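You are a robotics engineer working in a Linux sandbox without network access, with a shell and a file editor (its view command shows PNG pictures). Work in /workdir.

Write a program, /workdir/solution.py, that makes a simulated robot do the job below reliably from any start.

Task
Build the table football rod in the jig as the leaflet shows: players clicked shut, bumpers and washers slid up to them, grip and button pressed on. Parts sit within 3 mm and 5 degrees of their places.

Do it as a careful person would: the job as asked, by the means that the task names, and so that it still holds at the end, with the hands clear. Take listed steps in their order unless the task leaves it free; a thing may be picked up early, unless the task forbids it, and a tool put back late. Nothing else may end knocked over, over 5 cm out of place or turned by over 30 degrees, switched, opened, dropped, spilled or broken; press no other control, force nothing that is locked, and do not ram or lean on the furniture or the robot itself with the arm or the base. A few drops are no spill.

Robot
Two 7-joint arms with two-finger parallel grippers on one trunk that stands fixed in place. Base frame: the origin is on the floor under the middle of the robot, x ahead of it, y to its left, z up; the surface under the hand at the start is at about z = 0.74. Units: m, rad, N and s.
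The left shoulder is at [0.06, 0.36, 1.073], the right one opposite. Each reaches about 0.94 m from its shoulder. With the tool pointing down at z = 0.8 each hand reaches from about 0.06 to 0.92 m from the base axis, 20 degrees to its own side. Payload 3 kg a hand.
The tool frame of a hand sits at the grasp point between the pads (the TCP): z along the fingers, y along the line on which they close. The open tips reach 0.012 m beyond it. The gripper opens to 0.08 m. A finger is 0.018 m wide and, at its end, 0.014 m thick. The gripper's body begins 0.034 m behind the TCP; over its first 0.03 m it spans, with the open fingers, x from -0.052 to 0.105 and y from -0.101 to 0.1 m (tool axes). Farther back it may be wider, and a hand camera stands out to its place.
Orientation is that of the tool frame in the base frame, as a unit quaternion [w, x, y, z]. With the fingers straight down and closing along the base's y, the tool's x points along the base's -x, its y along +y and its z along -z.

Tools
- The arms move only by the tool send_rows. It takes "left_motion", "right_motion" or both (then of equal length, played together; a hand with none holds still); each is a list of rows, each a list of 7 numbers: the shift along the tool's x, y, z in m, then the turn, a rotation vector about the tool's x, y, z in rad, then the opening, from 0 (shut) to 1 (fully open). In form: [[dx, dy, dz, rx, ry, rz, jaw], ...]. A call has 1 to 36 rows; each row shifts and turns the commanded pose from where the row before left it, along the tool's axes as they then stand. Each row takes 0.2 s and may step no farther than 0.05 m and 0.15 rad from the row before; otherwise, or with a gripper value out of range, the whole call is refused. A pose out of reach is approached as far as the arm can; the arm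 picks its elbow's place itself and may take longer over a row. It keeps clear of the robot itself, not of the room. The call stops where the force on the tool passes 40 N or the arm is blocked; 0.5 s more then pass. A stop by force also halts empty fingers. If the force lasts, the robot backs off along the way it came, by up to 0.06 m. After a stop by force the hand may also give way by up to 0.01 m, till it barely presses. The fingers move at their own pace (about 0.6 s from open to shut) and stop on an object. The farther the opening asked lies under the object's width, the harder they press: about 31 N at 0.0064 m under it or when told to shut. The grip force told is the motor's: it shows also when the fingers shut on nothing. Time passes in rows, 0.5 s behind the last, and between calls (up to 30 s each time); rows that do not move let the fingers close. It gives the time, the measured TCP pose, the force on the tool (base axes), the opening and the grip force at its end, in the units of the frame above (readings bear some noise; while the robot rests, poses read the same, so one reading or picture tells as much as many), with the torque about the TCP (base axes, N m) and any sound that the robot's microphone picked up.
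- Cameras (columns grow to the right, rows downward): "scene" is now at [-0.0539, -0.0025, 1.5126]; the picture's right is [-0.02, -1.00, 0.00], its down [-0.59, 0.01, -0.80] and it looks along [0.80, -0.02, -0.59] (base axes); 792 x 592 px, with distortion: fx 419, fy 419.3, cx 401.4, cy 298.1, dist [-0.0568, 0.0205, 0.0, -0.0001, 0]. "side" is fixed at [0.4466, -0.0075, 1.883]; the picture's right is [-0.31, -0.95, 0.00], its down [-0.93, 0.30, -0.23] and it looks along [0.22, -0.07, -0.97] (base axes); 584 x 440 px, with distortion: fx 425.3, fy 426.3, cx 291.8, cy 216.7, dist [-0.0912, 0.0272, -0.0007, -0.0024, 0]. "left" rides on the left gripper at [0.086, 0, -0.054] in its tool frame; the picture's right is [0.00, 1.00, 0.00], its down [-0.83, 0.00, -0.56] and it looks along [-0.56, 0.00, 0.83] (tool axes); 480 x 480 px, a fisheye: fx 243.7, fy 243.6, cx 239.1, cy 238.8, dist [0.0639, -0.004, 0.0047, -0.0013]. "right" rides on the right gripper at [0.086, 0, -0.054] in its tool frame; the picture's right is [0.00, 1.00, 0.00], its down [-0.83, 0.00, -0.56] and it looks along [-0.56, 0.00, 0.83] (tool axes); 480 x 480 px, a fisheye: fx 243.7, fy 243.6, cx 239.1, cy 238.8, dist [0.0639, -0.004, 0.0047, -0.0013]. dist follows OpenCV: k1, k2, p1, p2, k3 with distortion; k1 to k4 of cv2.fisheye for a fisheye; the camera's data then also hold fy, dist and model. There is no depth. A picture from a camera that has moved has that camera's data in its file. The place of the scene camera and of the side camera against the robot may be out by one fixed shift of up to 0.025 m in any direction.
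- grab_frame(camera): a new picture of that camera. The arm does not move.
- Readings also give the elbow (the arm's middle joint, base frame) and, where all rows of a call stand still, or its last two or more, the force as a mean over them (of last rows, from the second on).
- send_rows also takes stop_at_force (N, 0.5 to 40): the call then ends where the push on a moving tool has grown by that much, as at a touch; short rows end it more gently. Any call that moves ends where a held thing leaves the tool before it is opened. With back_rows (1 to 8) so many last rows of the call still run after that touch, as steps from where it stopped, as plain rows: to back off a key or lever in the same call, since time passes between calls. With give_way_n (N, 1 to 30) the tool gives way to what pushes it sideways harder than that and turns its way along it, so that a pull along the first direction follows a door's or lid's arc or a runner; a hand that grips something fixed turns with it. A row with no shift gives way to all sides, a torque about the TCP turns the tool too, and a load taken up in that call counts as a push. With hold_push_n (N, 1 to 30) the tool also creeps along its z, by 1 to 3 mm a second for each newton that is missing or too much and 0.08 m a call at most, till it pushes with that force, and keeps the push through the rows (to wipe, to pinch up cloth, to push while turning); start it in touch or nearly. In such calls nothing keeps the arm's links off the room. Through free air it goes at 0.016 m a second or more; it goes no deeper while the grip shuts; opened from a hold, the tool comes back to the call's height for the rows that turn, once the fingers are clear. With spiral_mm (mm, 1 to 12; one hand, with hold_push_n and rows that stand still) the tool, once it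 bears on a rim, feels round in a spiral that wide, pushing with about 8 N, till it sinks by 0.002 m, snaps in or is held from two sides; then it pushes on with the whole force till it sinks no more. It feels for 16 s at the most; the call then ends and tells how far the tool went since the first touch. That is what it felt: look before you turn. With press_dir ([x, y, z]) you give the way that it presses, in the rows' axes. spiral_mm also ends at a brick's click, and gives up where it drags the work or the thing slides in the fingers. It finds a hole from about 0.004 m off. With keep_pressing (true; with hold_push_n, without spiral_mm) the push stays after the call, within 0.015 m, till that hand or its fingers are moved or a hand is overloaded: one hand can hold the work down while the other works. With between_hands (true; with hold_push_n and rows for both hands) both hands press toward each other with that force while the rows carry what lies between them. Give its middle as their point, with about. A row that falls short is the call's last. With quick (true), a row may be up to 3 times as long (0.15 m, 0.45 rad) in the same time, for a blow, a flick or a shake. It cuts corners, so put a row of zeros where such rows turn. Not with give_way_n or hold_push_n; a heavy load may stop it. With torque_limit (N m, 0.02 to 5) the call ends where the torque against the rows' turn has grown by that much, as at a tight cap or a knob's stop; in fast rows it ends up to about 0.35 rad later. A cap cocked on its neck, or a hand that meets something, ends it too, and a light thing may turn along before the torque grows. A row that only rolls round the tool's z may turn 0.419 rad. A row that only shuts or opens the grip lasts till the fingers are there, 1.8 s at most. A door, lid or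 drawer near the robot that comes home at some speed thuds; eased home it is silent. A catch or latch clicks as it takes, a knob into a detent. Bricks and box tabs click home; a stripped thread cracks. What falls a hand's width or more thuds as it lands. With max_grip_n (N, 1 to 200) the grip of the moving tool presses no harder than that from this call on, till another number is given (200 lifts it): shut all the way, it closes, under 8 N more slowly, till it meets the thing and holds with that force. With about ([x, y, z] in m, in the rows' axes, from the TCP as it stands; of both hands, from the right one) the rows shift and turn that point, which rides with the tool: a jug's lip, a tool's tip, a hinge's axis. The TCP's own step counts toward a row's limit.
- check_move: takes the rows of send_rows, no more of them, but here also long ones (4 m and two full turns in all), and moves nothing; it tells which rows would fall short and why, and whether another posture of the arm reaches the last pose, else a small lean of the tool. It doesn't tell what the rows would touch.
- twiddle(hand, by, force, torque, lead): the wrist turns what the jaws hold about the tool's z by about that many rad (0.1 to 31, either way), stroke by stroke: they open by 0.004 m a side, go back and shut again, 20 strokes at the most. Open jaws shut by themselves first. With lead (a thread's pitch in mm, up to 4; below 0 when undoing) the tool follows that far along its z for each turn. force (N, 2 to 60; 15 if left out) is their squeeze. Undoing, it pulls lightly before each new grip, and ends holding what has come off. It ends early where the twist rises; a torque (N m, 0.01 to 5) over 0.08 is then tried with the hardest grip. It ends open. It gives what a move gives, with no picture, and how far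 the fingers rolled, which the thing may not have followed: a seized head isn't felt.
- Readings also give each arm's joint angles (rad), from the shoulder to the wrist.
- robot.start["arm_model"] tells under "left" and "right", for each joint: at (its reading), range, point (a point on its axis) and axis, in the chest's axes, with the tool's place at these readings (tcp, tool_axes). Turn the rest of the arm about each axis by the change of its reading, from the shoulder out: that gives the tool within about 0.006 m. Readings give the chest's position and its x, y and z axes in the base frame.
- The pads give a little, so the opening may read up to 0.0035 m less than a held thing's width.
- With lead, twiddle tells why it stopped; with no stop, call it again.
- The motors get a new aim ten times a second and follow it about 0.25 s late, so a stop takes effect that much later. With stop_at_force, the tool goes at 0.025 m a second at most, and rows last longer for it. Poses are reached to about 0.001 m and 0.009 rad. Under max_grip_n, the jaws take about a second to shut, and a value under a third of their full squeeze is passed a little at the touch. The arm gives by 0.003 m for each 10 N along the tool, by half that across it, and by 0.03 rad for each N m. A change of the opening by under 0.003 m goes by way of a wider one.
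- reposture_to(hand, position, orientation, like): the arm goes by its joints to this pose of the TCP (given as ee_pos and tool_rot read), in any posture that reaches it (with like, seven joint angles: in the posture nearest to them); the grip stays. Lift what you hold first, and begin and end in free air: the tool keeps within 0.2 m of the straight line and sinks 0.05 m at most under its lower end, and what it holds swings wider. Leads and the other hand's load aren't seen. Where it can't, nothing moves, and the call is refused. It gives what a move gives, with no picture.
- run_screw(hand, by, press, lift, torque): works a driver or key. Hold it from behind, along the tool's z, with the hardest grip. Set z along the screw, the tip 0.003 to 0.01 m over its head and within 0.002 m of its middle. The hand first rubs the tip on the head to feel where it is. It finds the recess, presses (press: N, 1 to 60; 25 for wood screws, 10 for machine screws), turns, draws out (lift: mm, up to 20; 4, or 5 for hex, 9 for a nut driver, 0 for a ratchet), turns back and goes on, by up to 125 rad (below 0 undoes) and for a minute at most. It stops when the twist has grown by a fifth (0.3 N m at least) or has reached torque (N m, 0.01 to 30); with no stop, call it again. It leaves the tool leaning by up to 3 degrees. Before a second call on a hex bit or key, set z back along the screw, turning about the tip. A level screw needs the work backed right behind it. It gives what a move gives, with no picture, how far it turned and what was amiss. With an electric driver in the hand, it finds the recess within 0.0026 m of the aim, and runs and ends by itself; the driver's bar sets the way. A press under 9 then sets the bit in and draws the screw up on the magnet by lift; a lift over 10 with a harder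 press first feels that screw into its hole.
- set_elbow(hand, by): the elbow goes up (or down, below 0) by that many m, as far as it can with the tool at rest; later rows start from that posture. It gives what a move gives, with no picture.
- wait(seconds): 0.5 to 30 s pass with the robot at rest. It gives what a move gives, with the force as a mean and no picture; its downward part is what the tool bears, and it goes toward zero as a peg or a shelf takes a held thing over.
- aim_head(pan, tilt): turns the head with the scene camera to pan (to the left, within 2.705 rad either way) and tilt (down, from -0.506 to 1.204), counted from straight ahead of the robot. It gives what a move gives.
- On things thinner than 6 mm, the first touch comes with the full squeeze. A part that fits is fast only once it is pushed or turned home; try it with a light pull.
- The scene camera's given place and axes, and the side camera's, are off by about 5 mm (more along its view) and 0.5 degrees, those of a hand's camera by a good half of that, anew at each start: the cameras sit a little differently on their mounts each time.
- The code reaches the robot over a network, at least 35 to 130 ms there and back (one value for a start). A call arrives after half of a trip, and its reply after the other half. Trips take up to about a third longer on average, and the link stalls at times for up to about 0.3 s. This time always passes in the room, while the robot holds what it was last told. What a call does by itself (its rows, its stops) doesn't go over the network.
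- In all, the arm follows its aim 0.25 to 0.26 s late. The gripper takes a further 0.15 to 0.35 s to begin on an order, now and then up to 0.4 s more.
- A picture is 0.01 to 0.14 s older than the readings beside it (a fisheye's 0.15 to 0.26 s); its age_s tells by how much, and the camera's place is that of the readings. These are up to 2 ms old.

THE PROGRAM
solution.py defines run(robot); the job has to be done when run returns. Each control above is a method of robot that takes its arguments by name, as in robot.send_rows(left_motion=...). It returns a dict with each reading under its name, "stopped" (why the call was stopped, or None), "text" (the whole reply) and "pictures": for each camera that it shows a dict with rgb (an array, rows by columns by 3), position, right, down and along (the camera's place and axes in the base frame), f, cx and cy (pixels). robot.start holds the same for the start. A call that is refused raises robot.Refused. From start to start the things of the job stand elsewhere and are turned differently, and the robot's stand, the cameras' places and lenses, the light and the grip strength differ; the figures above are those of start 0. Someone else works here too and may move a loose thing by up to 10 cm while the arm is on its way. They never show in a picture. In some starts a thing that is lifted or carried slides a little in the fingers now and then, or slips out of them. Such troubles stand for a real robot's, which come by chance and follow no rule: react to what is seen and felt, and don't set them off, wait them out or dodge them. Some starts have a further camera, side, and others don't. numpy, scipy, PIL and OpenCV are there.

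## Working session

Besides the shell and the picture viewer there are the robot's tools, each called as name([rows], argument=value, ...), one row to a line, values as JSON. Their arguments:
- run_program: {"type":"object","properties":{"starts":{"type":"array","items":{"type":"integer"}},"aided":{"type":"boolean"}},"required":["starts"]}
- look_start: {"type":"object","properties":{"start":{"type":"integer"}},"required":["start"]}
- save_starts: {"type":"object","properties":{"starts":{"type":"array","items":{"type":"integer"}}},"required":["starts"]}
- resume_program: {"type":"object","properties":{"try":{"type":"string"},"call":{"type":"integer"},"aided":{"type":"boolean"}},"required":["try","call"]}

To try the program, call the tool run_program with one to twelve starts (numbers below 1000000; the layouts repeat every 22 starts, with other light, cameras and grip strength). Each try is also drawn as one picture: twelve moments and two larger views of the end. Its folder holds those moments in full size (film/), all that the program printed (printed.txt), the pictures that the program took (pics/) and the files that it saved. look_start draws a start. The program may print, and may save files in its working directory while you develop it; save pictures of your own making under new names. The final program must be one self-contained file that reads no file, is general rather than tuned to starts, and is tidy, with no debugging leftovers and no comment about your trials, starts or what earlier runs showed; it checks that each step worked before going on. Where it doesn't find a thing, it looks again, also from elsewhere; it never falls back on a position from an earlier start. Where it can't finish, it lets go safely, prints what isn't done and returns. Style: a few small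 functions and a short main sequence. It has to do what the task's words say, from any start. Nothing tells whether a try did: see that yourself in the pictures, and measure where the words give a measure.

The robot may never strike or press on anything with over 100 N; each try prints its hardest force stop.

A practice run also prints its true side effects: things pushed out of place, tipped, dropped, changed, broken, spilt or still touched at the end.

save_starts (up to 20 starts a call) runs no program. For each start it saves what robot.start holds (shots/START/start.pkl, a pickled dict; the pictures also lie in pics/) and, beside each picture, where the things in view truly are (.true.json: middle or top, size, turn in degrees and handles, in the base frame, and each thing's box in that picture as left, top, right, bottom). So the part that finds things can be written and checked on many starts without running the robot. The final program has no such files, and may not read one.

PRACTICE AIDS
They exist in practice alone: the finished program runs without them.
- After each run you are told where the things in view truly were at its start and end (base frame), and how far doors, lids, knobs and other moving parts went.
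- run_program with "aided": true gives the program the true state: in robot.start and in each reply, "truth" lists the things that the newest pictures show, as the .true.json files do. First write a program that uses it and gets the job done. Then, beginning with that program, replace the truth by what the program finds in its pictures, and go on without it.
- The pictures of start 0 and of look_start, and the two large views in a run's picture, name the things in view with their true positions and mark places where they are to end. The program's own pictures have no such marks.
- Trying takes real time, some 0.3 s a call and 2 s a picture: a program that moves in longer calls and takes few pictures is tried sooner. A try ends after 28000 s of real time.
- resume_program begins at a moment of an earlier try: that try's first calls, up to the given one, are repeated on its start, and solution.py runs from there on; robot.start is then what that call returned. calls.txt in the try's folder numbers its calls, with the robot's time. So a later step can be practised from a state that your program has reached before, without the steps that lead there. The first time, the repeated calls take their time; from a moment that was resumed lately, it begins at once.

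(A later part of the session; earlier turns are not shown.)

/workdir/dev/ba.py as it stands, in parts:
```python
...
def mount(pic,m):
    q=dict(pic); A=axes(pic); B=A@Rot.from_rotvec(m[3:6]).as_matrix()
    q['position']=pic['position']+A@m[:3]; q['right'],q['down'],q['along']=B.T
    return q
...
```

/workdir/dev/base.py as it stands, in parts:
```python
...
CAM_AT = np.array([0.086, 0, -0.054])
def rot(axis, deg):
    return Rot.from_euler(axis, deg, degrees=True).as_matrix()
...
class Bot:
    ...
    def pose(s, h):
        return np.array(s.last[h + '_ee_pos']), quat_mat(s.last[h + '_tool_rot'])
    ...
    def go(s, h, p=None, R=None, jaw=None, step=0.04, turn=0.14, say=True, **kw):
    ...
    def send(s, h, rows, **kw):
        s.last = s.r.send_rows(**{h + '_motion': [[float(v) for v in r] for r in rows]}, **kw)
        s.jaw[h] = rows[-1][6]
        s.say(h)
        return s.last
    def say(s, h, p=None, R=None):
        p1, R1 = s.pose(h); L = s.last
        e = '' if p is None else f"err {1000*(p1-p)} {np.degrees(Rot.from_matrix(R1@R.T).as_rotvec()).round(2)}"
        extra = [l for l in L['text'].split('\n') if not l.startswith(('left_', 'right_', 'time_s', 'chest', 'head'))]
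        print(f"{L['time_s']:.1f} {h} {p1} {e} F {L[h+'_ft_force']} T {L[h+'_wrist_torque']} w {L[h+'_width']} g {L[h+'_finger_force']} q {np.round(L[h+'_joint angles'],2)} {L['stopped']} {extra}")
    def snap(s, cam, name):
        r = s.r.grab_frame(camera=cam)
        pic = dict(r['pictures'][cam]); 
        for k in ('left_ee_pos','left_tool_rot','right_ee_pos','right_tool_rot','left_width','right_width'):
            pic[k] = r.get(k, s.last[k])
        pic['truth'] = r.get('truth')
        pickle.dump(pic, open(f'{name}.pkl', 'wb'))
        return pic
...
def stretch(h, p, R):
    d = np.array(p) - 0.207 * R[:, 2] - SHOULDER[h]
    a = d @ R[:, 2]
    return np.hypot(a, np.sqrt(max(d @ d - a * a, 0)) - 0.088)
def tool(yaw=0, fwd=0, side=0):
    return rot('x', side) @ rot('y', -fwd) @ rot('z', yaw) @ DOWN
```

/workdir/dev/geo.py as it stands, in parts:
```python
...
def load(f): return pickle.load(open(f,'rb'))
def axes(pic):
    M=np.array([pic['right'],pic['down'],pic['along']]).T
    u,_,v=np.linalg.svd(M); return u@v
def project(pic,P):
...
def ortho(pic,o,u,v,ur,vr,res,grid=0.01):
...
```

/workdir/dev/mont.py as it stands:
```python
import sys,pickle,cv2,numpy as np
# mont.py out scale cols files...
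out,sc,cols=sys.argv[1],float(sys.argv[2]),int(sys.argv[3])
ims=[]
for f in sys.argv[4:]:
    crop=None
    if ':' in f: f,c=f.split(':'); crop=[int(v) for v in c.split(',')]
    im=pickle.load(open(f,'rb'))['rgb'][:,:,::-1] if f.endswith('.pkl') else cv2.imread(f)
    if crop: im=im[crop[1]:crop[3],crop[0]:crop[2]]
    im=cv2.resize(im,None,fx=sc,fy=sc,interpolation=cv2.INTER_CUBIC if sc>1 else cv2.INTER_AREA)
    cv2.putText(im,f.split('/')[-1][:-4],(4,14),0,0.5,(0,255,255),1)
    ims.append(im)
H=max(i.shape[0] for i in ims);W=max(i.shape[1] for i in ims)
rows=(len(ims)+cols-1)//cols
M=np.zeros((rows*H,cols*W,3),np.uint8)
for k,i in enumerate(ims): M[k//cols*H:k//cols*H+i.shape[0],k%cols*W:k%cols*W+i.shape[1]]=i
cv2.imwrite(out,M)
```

View /tmp/a.png

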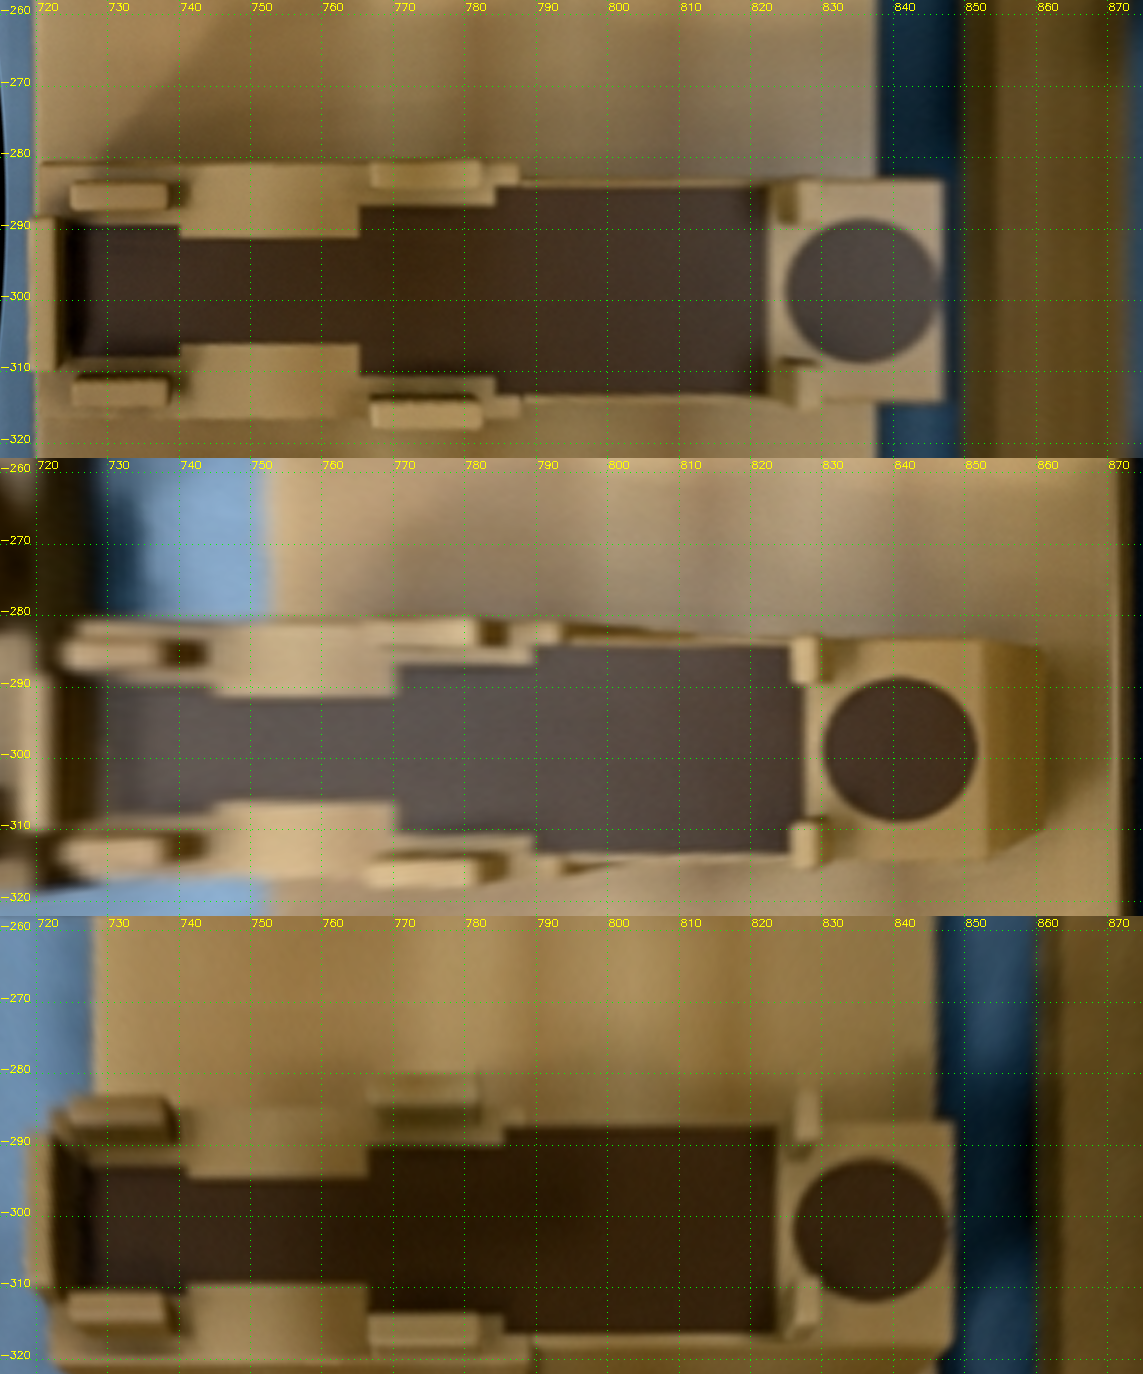

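```bash
cd /workdir/dev; cat > fitdev.py <<'E'
from ba import *
def seg(a,b,n,step=0.002,trim=0.0015):
    a,b=np.array(a,float),np.array(b,float); L=np.linalg.norm(b-a); t=(b-a)/L
    k=n if isinstance(n,int) else None
    return a,b
def sample(img,uv):
    return cv2.remap(img,uv[...,0].astype(np.float32),uv[...,1].astype(np.float32),cv2.INTER_LINEAR)
def visible(pic,uv):
    return (uv[:,1]<385)&(uv[:,1]>4)&(uv[:,0]>4)&(uv[:,0]<475)&(np.hypot(*(uv-240).T)<262)&~((uv[:,1]>295)&(abs(uv[:,0]-240)>75))
def hits(pic,P,T,N,W,reach):
    uv=project(pic,P); t=project(pic,P+1e-4*T)-uv; t/=np.linalg.norm(t,axis=1)[:,None]
    n=np.c_[-t[:,1],t[:,0]]; n*=np.sign(((project(pic,P+1e-4*N)-uv)*n).sum(1))[:,None]
    s=np.arange(-reach-1.5,reach+1.51,0.5)
    img=pic['rgb'].astype(np.float32)
    prof=sum(sample(img,uv[:,None]+s[None,:,None]*n[:,None]+k*t[:,None]) for k in (-1,0,1))/3
    f=(prof*W[:,None]).sum(2); g=f[:,4:]-f[:,:-4]; s=s[2:-2]
    k=g[:,1:-1].argmax(1)+1; i=np.arange(len(k)); a,b,c=g[i,k-1],g[i,k],g[i,k+1]
    off=s[k]+0.5*np.clip(0.5*(a-c)/np.minimum(a-2*b+c,-1e-6),-1,1)
    ok=visible(pic,uv)&(b>10)&(b>=a)&(b>=c)
    return uv+off[:,None]*n,n,ok
def line(a,b,nrm,k,trim=0.12):
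    a,b=np.array(a,float),np.array(b,float); t=(b-a)/np.linalg.norm(b-a)
    P=a+np.linspace(trim,1-trim,k)[:,None]*(b-a); return P,np.tile(t,(k,1)),np.tile(np.array(nrm,float),(k,1))
def disc(c,r,k,a0=0,a1=2*np.pi):
    a=np.linspace(a0,a1,k,endpoint=False); N=np.c_[np.cos(a),np.sin(a),0*a]
    return np.array(c)+r*N,np.c_[-N[:,1],N[:,0],0*a],N
def cat(L): return [np.vstack(x) for x in zip(*L)]
def solve(pics,model,x0,reaches=(5,3,2,2),nm=6,show=None,prior=None):
    x=np.array(x0,float)
    for reach in reaches:
        H=[]
        for p in pics:
            q=mount(p,x[:6]*1e-3); P,T,N,W=model(x[6:],q['position']); H.append(hits(q,P,T,N,W,reach))
        def f(x):
            out=[]
            for p,(h,n,ok) in zip(pics,H):
                q=mount(p,x[:6]*1e-3); out.append((((project(q,model(x[6:],q['position'])[0])-h)*n).sum(1))[ok])
            return np.r_[np.concatenate(out),(x-x0)*(0.02 if prior is None else prior)]
        s=least_squares(f,x,loss='cauchy',f_scale=0.3 if reach<4 else 1); x=s.x
    r=s.fun[:-len(x)]
    print('n',len(r),'med',np.median(abs(r)).round(3))
    return x,H
E
cat > m_nest.py <<'E'
from fitdev import *
def model(x,eye):
    X,Y,Z,yaw,pitch,hf,hl,hs,ht,u1,u2,u3,u4,r=x
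    L=[]
    for s in (-1,1):
        L+=[line((u1,s*hl,0),(u2,s*hl,0),(0,s,0),8),line((u3,s*ht,0),(u4,s*ht,0),(0,s,0),10),line((u2,s*hl,0),(u2,s*hs,0),(-1,0,0),2,0.35),line((u2+2,s*hs,0),(u3,s*hs,0),(0,s,0),4),
            line((u3,s*hs,0),(u3,s*ht,0),(-1,0,0),1,0.5),line((u1-10,s*hf,0),(u1,s*hf,0),(0,s,0),3)]
    L+=[line((u4,-8,0),(u4,8,0),(1,0,0),5),disc((0,0,0),r,20)]
    P,T,N=cat(L); R=Rot.from_rotvec([0,0,yaw*1e-3]).as_matrix()
    P=np.vstack([P+(0,k*pitch,0) for k in (-1,0,1)]);T=np.tile(T,(3,1));N=np.tile(N,(3,1))
    return (P@R.T+(X,Y,Z))*1e-3,T,N,np.tile([0.7,0.5,-0.2],(len(P),1))
if __name__=='__main__':
  pics=[load('../runs/006_start0/n%d.pkl'%i) for i in range(15)]
  x0=[2.5,2.2,0,1.5,-.5,2.5, 838.5,-129,780,0,170,9.3,7.6,12,15,-96.5,-71.5,-52,-13.5,10.3]
  x,H=solve(pics,model,x0,(6,4,3,2,2)); print(x[:6],x[6:])
  for sub in (0,3,5,7,10),(1,6,8,9,13),(2,4,11,12,14):
    pr=np.r_[[.02]*10,[100]*10]
    y,_=solve([pics[i] for i in sub],model,x,(2,2),prior=pr); print(y[:10])
  for p,(h,n,ok) in zip(pics,H):
    q=mount(p,x[:6]*1e-3); r=((project(q,model(x[6:],0)[0])-h)*n).sum(1)[ok]; w=abs(r)<1
    print(ok.sum(),np.median(abs(r)).round(2),np.linalg.lstsq(n[ok][w],r[w],rcond=None)[0].round(2),end=' | ')
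E
python3 m_nest.py
```

```text
n 1604 med 0.184
[ 2.58    1.6387  0.0988 -0.8031 -0.8667  1.7753] [ 838.7206 -128.9947  779.7514    0.8289  170.067     7.6307    7.7202   12.3918   15.1075  -92.2208  -73.3277  -53.4744  -13.7743   10.6807]
n 694 med 0.161
[   2.6696    2.6869   -1.4272   -1.091    -1.3938    2.4541  838.8125 -129.0469  781.646     0.0709]
n 594 med 0.171
[   2.6193    1.4977    0.7017    1.0116   -0.7855    1.3446  838.7417 -128.942   778.9658    1.4043]
n 349 med 0.128
[   2.6785    1.9208   -0.3017   -0.9427   -1.9144    1.398   838.6884 -128.9917  780.2403    0.8144]
127 0.18 [0.02 0.1 ] | 107 0.16 [0.07 0.16] | 75 0.13 [-0.13  0.14] | 129 0.12 [ 0.12 -0.11] | 48 0.33 [-0.21 -0.32] | 151 0.22 [ 0.03 -0.07] | 29 0.17 [-0.33  0.15] | 150 0.15 [-0.1  -0.02] | 101 0.29 [-0.15 -0.09] | 127 0.24 [0.25 0.04] | 114 0.14 [-0.09  0.01] | 115 0.23 [-0.11  0.15] | 97 0.09 [-0.12  0.12] | 226 0.16 [ 0.03 -0.04] | 8 0.18 [-0.33  0.06] | 
```

```bash
cd /workdir/dev; python3 mont.py /tmp/a.png 5 2 ../runs/006_start0/n1.pkl:30,285,180,420 ../runs/006_start0/n1.pkl:300,285,450,420 ../shots/3/pics/000_left.png:30,285,180,420 ../shots/7/pics/000_right.png:300,285,450,420
```

```text
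(no output)
```

View /tmp/a.png

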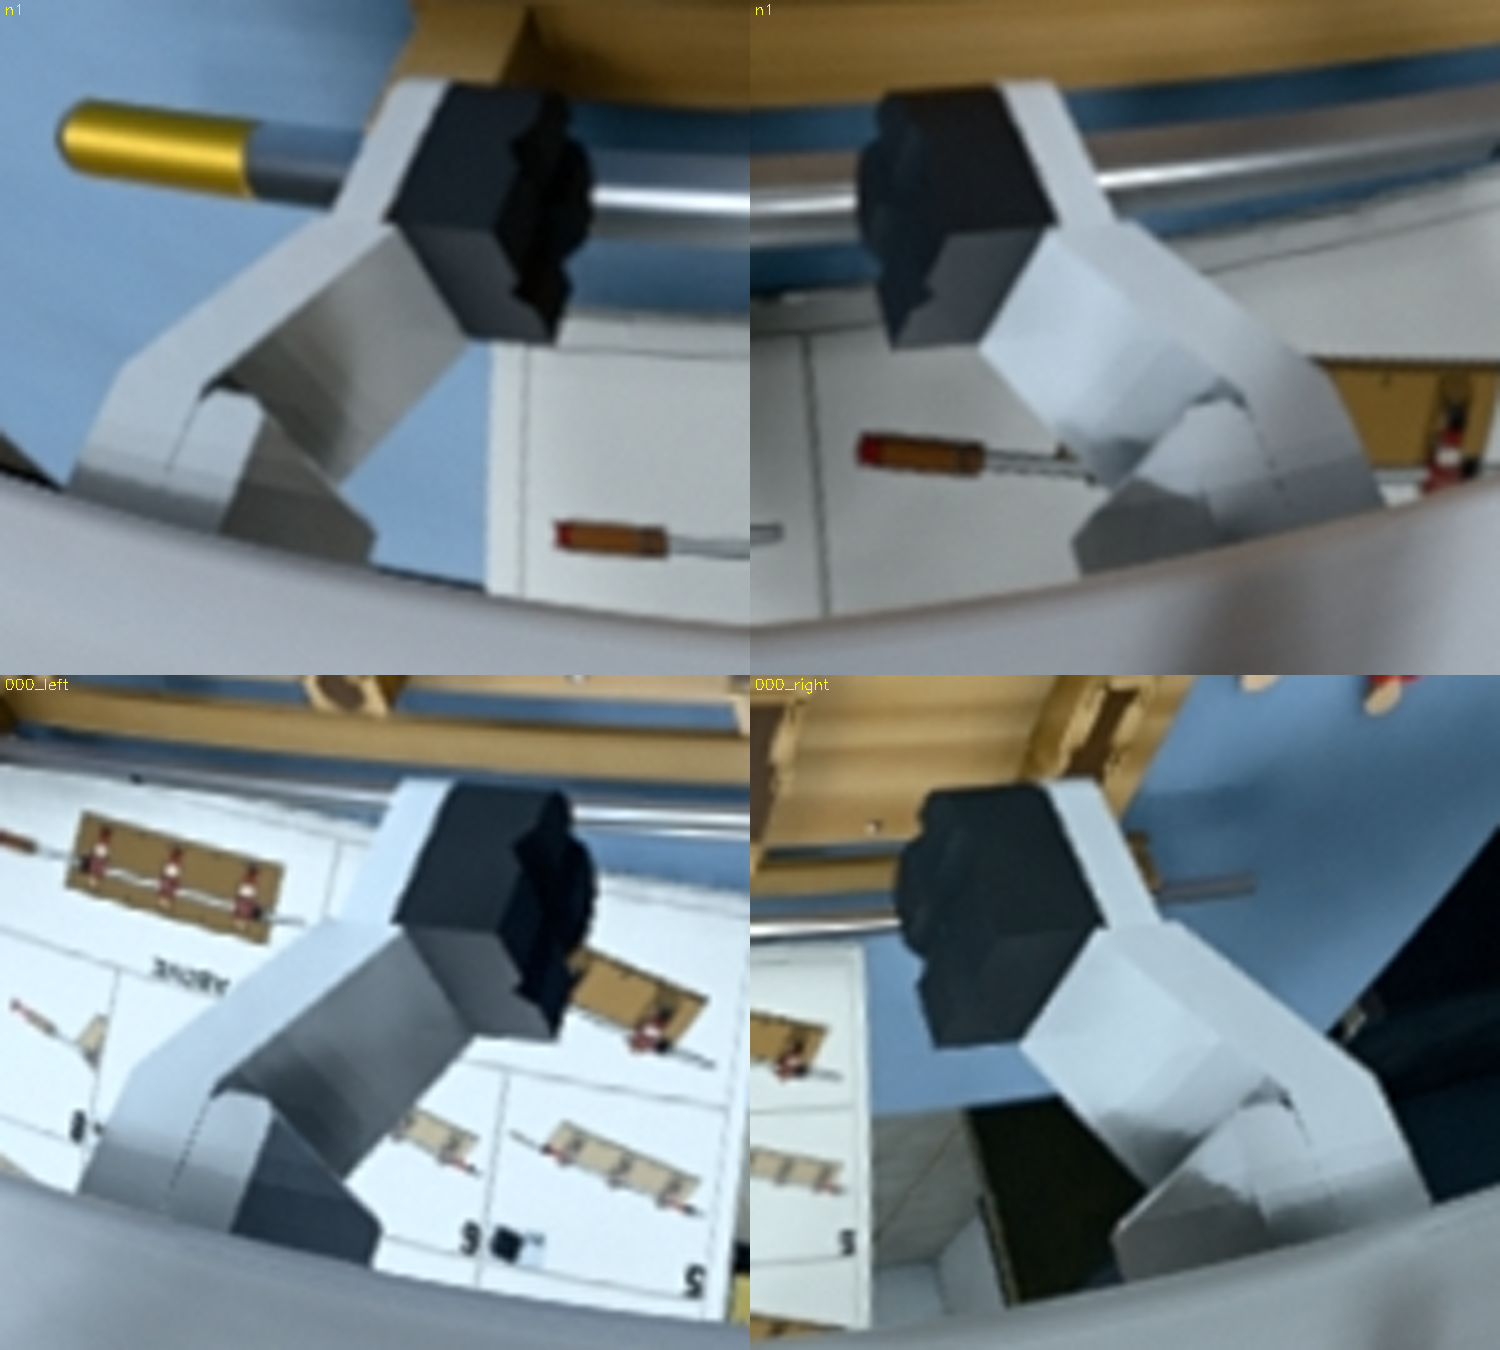

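```bash
cd /workdir/dev; cat > e4.py <<'E'
def run(robot):
    b = Bot(robot)
    def look(h, at, d, R, name, off=8):
        ax = R @ rot('y', -34 + off) @ np.array([0, 0, 1.0])
        c = np.array(at) - d * ax
        p = c - R @ CAM_AT
        low = min((p + R @ np.array(k))[2] for k in [(0,.055,.01),(0,-.055,.01),(0,.1,-.037),(0,-.1,-.037),(.093,0,-.048),(-.053,0,-.045)])
        st = stretch(h, p, R)
        if st > 0.714 or low < 0.797: print('skip', name, round(st,3), round(low,3)); return
        b.go(h, p, R, say=False)
        b.last = robot.wait(seconds=0.5)
        pic = b.snap(h, name)
        if np.linalg.norm(b.pose(h)[0] - p) > 0.003: print(name, b.pose(h)[0] - p, b.last['stopped'])
    def touch(h, x, y):
        b.go(h, [x, y, 0.9], tool(), jaw=0, say=False)
        b.go(h, [x, y, 0.756], say=False)
        b.send(h, [[0,0,0.001,0,0,0,0]]*14, stop_at_force=3)
        b.last = robot.wait(seconds=1); b.say(h)
        for k in range(3): b.send(h, [[0,0,0.0007,0,0,0,0]]+[[0]*7]*3)
        b.go(h, [x, y, 0.9], jaw=1, say=False)
    print(robot.grab_frame(camera='left').keys())
    b.go('left', [0.5, 0.35, 1.05], say=False)
    h='right'
    touch(h,0.58,-0.2)
    N=(0.79,-0.299,0.78)
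    for i,R in enumerate([tool(0,0),tool(0,20),tool(0,0,30),tool(0,0,-30),tool(90,25),tool(90,-20),tool(180,0),tool(180,35),tool(180,-10)]): look(h,N,0.17,R,f'rn{i}')
    for i,R in enumerate([tool(180,15),tool(90,15),tool(90,15,40),tool(0,15)]): look(h,(0.905,-0.45,0.777),0.15,R,f'rr{i}')
    for i,R in enumerate([tool(0,0),tool(90,0),tool(90,25),tool(90,0,-25),tool(180,0),tool(180,25)]): look(h,(0.714,-0.464,0.75),0.16,R,f'rs{i}')
    for i,R in enumerate([tool(180,0),tool(90,0),tool(90,0,25),tool(0,0),tool(0,-25),tool(-80,0)]): look(h,(0.64,-0.29,0.763),0.15,R,f'rb{i}')
    for i,R in enumerate([tool(-70,0),tool(0,0),tool(0,-25),tool(90,0),tool(90,0,25),tool(180,0)]): look(h,(0.64,-0.17,0.763),0.15,R,f'rg{i}')
    b.go(h,[0.6,-0.3,1.0],tool(90),say=False); b.go(h,[0.55,-0.45,1.05],tool(),say=False)
    h='left'
    touch(h,0.57,0.2)
    N=(0.79,0.041,0.78)
    for i,R in enumerate([tool(0,0),tool(0,20),tool(0,10,-30),tool(-90,25),tool(-90,10),tool(-180,0),tool(-180,35),tool(-180,20,-20)]): look(h,N,0.17,R,f'ln{i}')
    for i,R in enumerate([tool(-180,30),tool(-90,25),tool(-90,25,-30),tool(0,15)]): look(h,(0.905,0.19,0.777),0.15,R,f'lr{i}')
    for i,R in enumerate([tool(0,0),tool(0,20),tool(-90,0),tool(-90,25),tool(-90,0,25),tool(-180,0),tool(-180,30)]): look(h,(0.672,0.287,0.75),0.16,R,f'lp{i}')
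    for i,R in enumerate([tool(-180,0),tool(-90,0),tool(-90,0,-25),tool(0,0)]): look(h,(0.64,0.0,0.763),0.15,R,f'lb{i}')
E
cat base.py e4.py > ../solution.py
```

```text
(no output)
```

run_program(starts=[0], aided=true)

```text
start 0: the program ran to its end; ended at 203 s after 170 calls; force stops 0; side effects: none; picture: runs/007_start0/film.png
truly, at the start (base frame, m): steel rod middle [0.905, -0.13, 0.777], turned 90.0 degrees; pegged player shell middle [0.641, 0.116, 0.749], turned -115.0 degrees; pegged player shell middle [0.776, 0.279, 0.749], turned 8.0 degrees; pegged player shell middle [0.672, 0.287, 0.749], turned 170.0 degrees; rubber bumper middle [0.639, 0.005, 0.763], turned 0.0 degrees; nylon washer middle [0.641, 0.056, 0.763], turned -180.0 degrees; rubber bumper middle [0.639, -0.265, 0.763], turned 0.0 degrees; nylon washer middle [0.642, -0.316, 0.763], turned -180.0 degrees; striped player shell middle [0.714, -0.464, 0.746], turned -2.0 degrees; striped player shell middle [0.624, -0.427, 0.746], turned -24.0 degrees; striped player shell middle [0.766, -0.668, 0.746], turned 107.0 degrees; wooden grip middle [0.641, -0.1, 0.762], turned 180.0 degrees; end button middle [0.641, -0.199, 0.761], turned 134.0 degrees
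truly, at the end (base frame, m): steel rod middle [0.905, -0.13, 0.777], turned 90.0 degrees; pegged player shell middle [0.641, 0.116, 0.749], turned -115.0 degrees; pegged player shell middle [0.776, 0.279, 0.749], turned 8.0 degrees; pegged player shell middle [0.672, 0.287, 0.749], turned 170.0 degrees; rubber bumper middle [0.639, 0.005, 0.763], turned 0.0 degrees; nylon washer middle [0.641, 0.056, 0.763], turned -180.0 degrees; rubber bumper middle [0.639, -0.265, 0.763], turned 0.0 degrees; nylon washer middle [0.642, -0.316, 0.763], turned -180.0 degrees; striped player shell middle [0.714, -0.464, 0.746], turned -2.0 degrees; striped player shell middle [0.624, -0.427, 0.746], turned -24.0 degrees; striped player shell middle [0.766, -0.668, 0.746], turned 107.0 degrees; wooden grip middle [0.641, -0.1, 0.762], turned 180.0 degrees; end button middle [0.641, -0.199, 0.761], turned 134.0 degrees
truly, parts that move: floor fan vanes turns from 0 (shut) to 180 (open) degrees: 0 at the start, 0 to 0 on the way, 0 at the end
 the commanded pose now lies on the row's line, as far along as the tool got ["right joints allow a turn about the tool's z of: [2.443, -4.712]", "stopped in row 7 (right hand): the force on the tool changed by as much as was asked; the commanded pose now lies on the row's line, as far along as the tool got"]
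9.2 right [ 0.5811 -0.2001  0.7525]  F [-0.4, 0.2, -0.1] T [0.03, -0.02, 0.03] w 0.0002 g 21.5 q [ 0.17  0.6   0.11  2.18 -0.17  0.37  0.42] None []
10.6 right [ 0.5811 -0.2001  0.7524]  F [-1.4, -0.4, 2.9] T [0.03, -0.02, -0.03] w 0.0002 g 20.8 q [ 0.17  0.6   0.11  2.19 -0.17  0.37  0.42] None ["right joints allow a turn about the tool's z of: [2.443, -4.712]"]
11.9 right [ 0.5811 -0.2001  0.7524]  F [-0.3, 0.2, 2.2] T [0.02, -0.02, 0.0] w 0.0002 g 21.2 q [ 0.17  0.6   0.11  2.19 -0.17  0.37  0.42] None ["right joints allow a turn about the tool's z of: [2.443, -4.712]"]
13.3 right [ 0.5811 -0.2001  0.7524]  F [-2.3, -1.1, 3.6] T [0.01, -0.04, 0.02] w 0.0002 g 21.0 q [ 0.17  0.6   0.11  2.19 -0.17  0.37  0.42] None ["right joints allow a turn about the tool's z of: [2.443, -4.712]"]
skip rn5 0.755 0.845
skip rr2 0.727 0.826
125.8 left [0.5699 0.2009 0.7524]  F [0.1, -0.3, -0.5] T [0.02, 0.03, 0.0] w 0.0001 g 24.4 q [ 0.32  0.57 -0.01  2.23  0.02  0.34  0.29] stopped in row 7 (left hand): the force on the tool changed by as much as was asked; the commanded pose now lies on the row's line, as far along as the tool got ["left joints allow a turn about the tool's z of: [4.712, -2.443]", "stopped in row 7 (left hand): the force on the tool changed by as much as was asked; the commanded pose now lies on the row's line, as far along as the tool got"]
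127.4 left [0.57   0.2009 0.7524]  F [-0.1, 0.2, 0.6] T [-0.02, -0.01, 0.02] w 0.0001 g 24.3 q [ 0.32  0.57 -0.01  2.23  0.02  0.34  0.29] None []
128.8 left [0.57   0.2009 0.7524]  F [-1.4, -0.1, 2.9] T [0.04, 0.01, 0.03] w 0.0001 g 23.7 q [ 0.32  0.57 -0.01  2.23  0.02  0.34  0.29] None ["left joints allow a turn about the tool's z of: [4.712, -2.443]"]
130.2 left [0.57   0.2009 0.7524]  F [-0.5, -0.5, 2.5] T [0.0, -0.03, 0.01] w 0.0001 g 24.0 q [ 0.32  0.57 -0.01  2.23  0.02  0.34  0.29] None ["left joints allow a turn about the tool's z of: [4.712, -2.443]"]
131.6 left [0.57   0.2009 0.7524]  F [-1.3, 0.4, 5.9] T [0.01, -0.01, 0.0] w 0.0001 g 24.4 q [ 0.32  0.57 -0.01  2.23  0.02  0.34  0.29] None ["left joints allow a turn about the tool's z of: [4.712, -2.443]"]
skip ln0 0.719 0.869
skip lr3 0.724 0.851
```

```bash
cd /workdir/dev; cut -c1-200 ../runs/007_start0/printed.txt | sed 's/ q \[.*//'
```

```text
dict_keys(['stopped', 'text', 'taken', 'truth', 'pictures'])
7.6 right [ 0.581  -0.2001  0.7525]  F [0.9, -0.7, 1.0] T [0.0, -0.01, -0.02] w 0.0002 g 21.0
9.2 right [ 0.5811 -0.2001  0.7525]  F [-0.4, 0.2, -0.1] T [0.03, -0.02, 0.03] w 0.0002 g 21.5
10.6 right [ 0.5811 -0.2001  0.7524]  F [-1.4, -0.4, 2.9] T [0.03, -0.02, -0.03] w 0.0002 g 20.8
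11.9 right [ 0.5811 -0.2001  0.7524]  F [-0.3, 0.2, 2.2] T [0.02, -0.02, 0.0] w 0.0002 g 21.2
13.3 right [ 0.5811 -0.2001  0.7524]  F [-2.3, -1.1, 3.6] T [0.01, -0.04, 0.02] w 0.0002 g 21.0
skip rn5 0.755 0.845
skip rr2 0.727 0.826
125.8 left [0.5699 0.2009 0.7524]  F [0.1, -0.3, -0.5] T [0.02, 0.03, 0.0] w 0.0001 g 24.4
127.4 left [0.57   0.2009 0.7524]  F [-0.1, 0.2, 0.6] T [-0.02, -0.01, 0.02] w 0.0001 g 24.3
128.8 left [0.57   0.2009 0.7524]  F [-1.4, -0.1, 2.9] T [0.04, 0.01, 0.03] w 0.0001 g 23.7
130.2 left [0.57   0.2009 0.7524]  F [-0.5, -0.5, 2.5] T [0.0, -0.03, 0.01] w 0.0001 g 24.0
131.6 left [0.57   0.2009 0.7524]  F [-1.3, 0.4, 5.9] T [0.01, -0.01, 0.0] w 0.0001 g 24.4
skip ln0 0.719 0.869
skip lr3 0.724 0.851
```

```bash
cd /workdir/dev; cat >> fitdev.py <<'E'
A0=np.array([[0,1,0],[-.8268,0,-.5625],[-.5625,0,.8268]]).T
u_,_,v_=np.linalg.svd(A0);A0=u_@v_
def loadh(f,h):
    p=load(f); R=axes(p)@A0.T; p['given']=p['position']; p['R']=R; p['tcp']=np.array(p[h+'_ee_pos']); p['position']=p['tcp']+R@np.array([0.086,0,-0.054]); p['w']=p[h+'_width']; return p
import glob
def group(run,pre,h): return [loadh(f,h) for f in sorted(glob.glob(f'../runs/{run}/{pre}[0-9]*.pkl'))]
E
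cat > m2.py <<'E'
from m_nest import *
x0=np.array([2.5,2.2,0,1.5,-.5,2.5, 839.5,-129.7,780,0,170,9.3,7.7,12.3,15.1,-98,-73.3,-53.5,-13.8,10.7])
pr=np.r_[[.02]*11,100,.02,.02,.02,100,.02,.02,.02,.02]
for h,pics in ('right',group('007_start0','rn','right')+group('006_start0','n','right')),('left',group('007_start0','ln','left')):
    print(h,'bias',np.mean([p['given']-p['position'] for p in pics],0)*1000,np.std([p['given']-p['position'] for p in pics],0)*1000)
    if h=='left': x0[:6]=0
    x,H=solve(pics,model,x0,(9,6,4,3,2,2),prior=pr); print(x[:6],x[6:]); np.save(f'mount_{h}.npy',x[:6]*1e-3)
    if h=='right':
        y,_=solve(pics[:8],model,x,(2,2),prior=pr); print(y[:11])
    def fing(y,eye):
        hx,z0,z1,yb=y; L=[]
        for s in -1,1:
            L+=[line((hx,s*yb,z0),(hx,s*yb,z1),(0,s,0),8),line((hx,s*42,z1),(hx,s*yb,z1),(0,0,1),4),line((-hx,s*42,z0),(-hx,s*yb,z0),(-1,0,0),4),line((-hx,s*yb,z0),(hx,s*yb,z0),(0,s,0),6)]
        P,T,N=cat(L); return P*1e-3,T,N,np.tile([.33,.33,.33],(len(P),1))
    import fitdev
    vis=fitdev.visible; fitdev.visible=lambda p,uv:uv[:,0]>0
    loc=[]
    for p in pics[:8]:
        q=dict(p); q['position']=np.array([0.086,0,-0.054]); q['right'],q['down'],q['along']=A0.T; loc.append(q)
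    y,_=solve(loc,fing,np.r_[x[:6],8.7,-6,12,48],(9,6,3,2,2),prior=np.r_[[1000]*6,[.02]*4]); print('finger',y[6:],pics[0]['w'])
    fitdev.visible=vis
E
python3 m2.py
```

```text
right bias [-0.8442  0.6559 -0.5304] [0.2608 0.192  0.1812]
n 2902 med 0.241
[ 2.6643  1.6135 -0.1841  0.4266 -1.001   2.22  ] [ 839.5057 -129.6987  780.3305    0.7187  170.032     9.3008    7.6549   12.3637   15.037   -98.      -73.3988  -53.5548  -13.8114   10.6427]
n 1275 med 0.195
[   2.9568    3.8359  -13.6125    0.9557   -0.7711    1.4099  843.1727 -116.1003  780.2824    1.9402  183.6107]
n 331 med 0.29
finger [ 9.4778 -5.1435  8.7607 48.8905] 0.08
left bias [0.2437 0.942  0.1543] [0.2685 0.1736 0.0734]
n 1235 med 0.171
[ 0.005  -1.954   6.7144 -0.4634 -1.7322  0.4186] [ 838.539  -125.0921  780.3917    0.8609  165.421     9.3001    7.4978   12.0603   14.5616  -98.      -71.5499  -52.109   -13.5869   10.3083]
n 295 med 0.242
finger [ 9.1774 -2.2061 11.7333 47.6111] 0.0797
```

```bash
cd /workdir/dev; cat >> fitdev.py <<'E'
def draw(pic,m,model,y,H=None,sc=4,pad=25):
    q=mount(pic,np.array(m)*1e-3); uv=project(q,model(y,q['position'])[0])
    ok=(uv>0).all(1)&(uv<479).all(1)
    lo=np.maximum(uv[ok].min(0)-pad,0).astype(int); hi=np.minimum(uv[ok].max(0)+pad,479).astype(int)
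    im=cv2.resize(pic['rgb'][lo[1]:hi[1],lo[0]:hi[0],::-1],None,fx=sc,fy=sc,interpolation=cv2.INTER_CUBIC)
    for u in uv: cv2.circle(im,tuple(((u-lo+.5)*sc-.5).round().astype(int)),1,(0,255,0),-1)
    if H is not None:
        for u in H[0][H[2]]: cv2.circle(im,tuple(((u-lo+.5)*sc-.5).round().astype(int)),1,(255,0,255),-1)
    return im
def tile(ims,cols,out):
    H=max(i.shape[0] for i in ims);W=max(i.shape[1] for i in ims);rows=(len(ims)+cols-1)//cols
    M=np.zeros((rows*H,cols*W,3),np.uint8)
    for k,i in enumerate(ims): M[k//cols*H:k//cols*H+i.shape[0],k%cols*W:k%cols*W+i.shape[1]]=i
    cv2.imwrite(out,M)
E
sed -i 's/^pr=.*/pr=np.r_[[.02]*10,[100]*10]/; s/9.3,7.7,12.3,15.1,-98,-73.3,-53.5,-13.8,10.7/9.3,7.65,12.35,15.05,-98,-73.4,-53.55,-13.8,10.65/' m2.py
cat >> m2.py <<'E'
    ims.append(draw(loc[0],x[:6],fing,y[6:],_[0],sc=5))
tile(ims,1,'/tmp/a.png')
E
sed -i '1a ims=[]' m2.py; python3 m2.py
```

```text
right bias [-0.8442  0.6559 -0.5304] [0.2608 0.192  0.1812]
n 2904 med 0.242
[ 2.6544  1.6078 -0.1661  0.395  -0.955   2.205 ] [ 839.5001 -129.7217  780.3322    0.749   170.0005    9.3009    7.6501   12.3501   15.0495  -98.      -73.4     -53.55    -13.8001   10.6498]
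n 1267 med 0.221
[   2.7488    1.7556   -0.1935    0.9927   -0.8258    1.4791  839.3252 -129.6633  780.274     1.8356  170.0008]
n 331 med 0.293
finger [ 9.4797 -5.1309  8.768  48.8883] 0.08
left bias [0.2437 0.942  0.1543] [0.2685 0.1736 0.0734]
n 1237 med 0.192
[ 0.01   -1.3384  2.2862 -0.3757 -1.6548  0.1806] [ 839.8558 -129.7119  780.3332    1.197   170.        9.3003    7.6509   12.3503   15.0488  -98.      -73.4001  -53.5499  -13.8002   10.6496]
n 294 med 0.267
finger [ 9.3223 -5.156   9.1547 48.734 ] 0.0797
```

View /tmp/a.png

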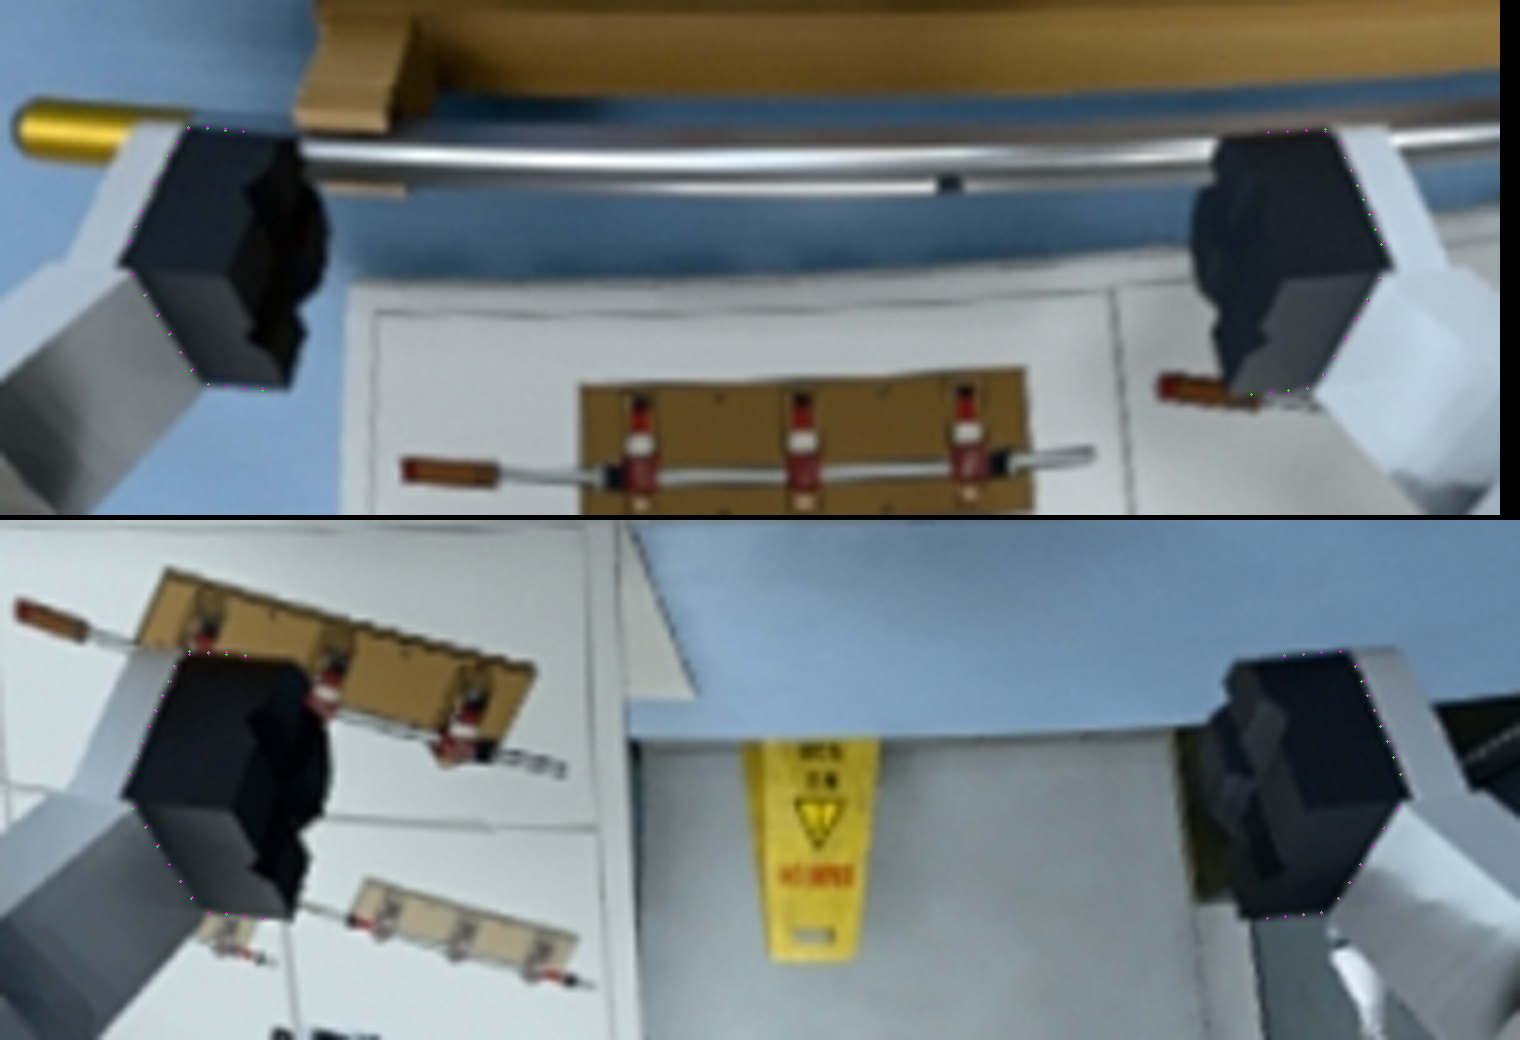

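```bash
cd /workdir/dev
python3 - <<'E'
from fitdev import *
mL,mR=np.load('mount_left.npy'),np.load('mount_right.npy')
LP=[mount(p,mL) for p in group('007_start0','lp','left')]
RS=[mount(p,mR) for p in group('007_start0','rs','right')]
def fr(yaw):
    a=np.radians(yaw); return np.array([-np.sin(a),np.cos(a),0]),np.array([-np.cos(a),-np.sin(a),0])
ims=[]
u,v=fr(170)
for i in (2,4,5): ims.append(ortho(LP[i],(0.672,0.287,0.7533),u,v,(-0.072,0.072),(-0.024,0.024),0.00018))
u,v=fr(-2)
for i in (1,3,4): ims.append(ortho(RS[i],(0.714,-0.464,0.7533),u,v,(-0.072,0.072),(-0.024,0.024),0.00018))
tile([ims[i] for i in (0,3,1,4,2,5)],2,'/tmp/a.png')
E
```

```text
(no output)
```

View /tmp/a.png

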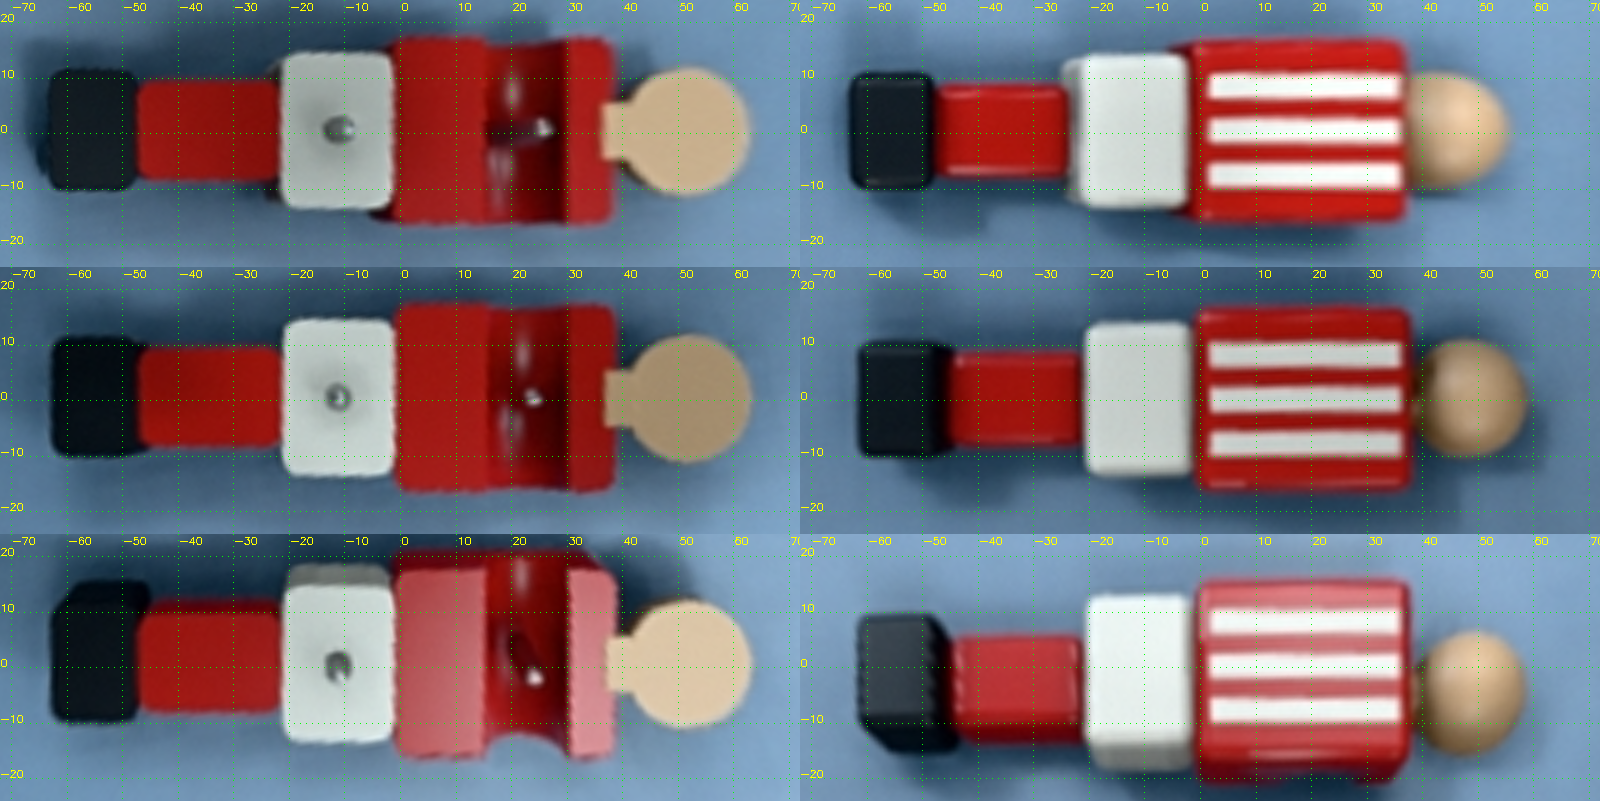

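```bash
cd /workdir/dev; R=../runs/007_start0; python3 mont.py /tmp/a.png 2.2 2 $R/rb1.pkl:60,110,420,300 $R/rb2.pkl:60,110,420,300 $R/rb3.pkl:60,90,420,330 $R/rb4.pkl:60,90,420,330 $R/rg2.pkl:60,110,420,300 $R/rg4.pkl:60,90,420,330  $R/rr0.pkl:60,110,420,300 $R/lr2.pkl:60,110,420,330
```

```text
(no output)
```

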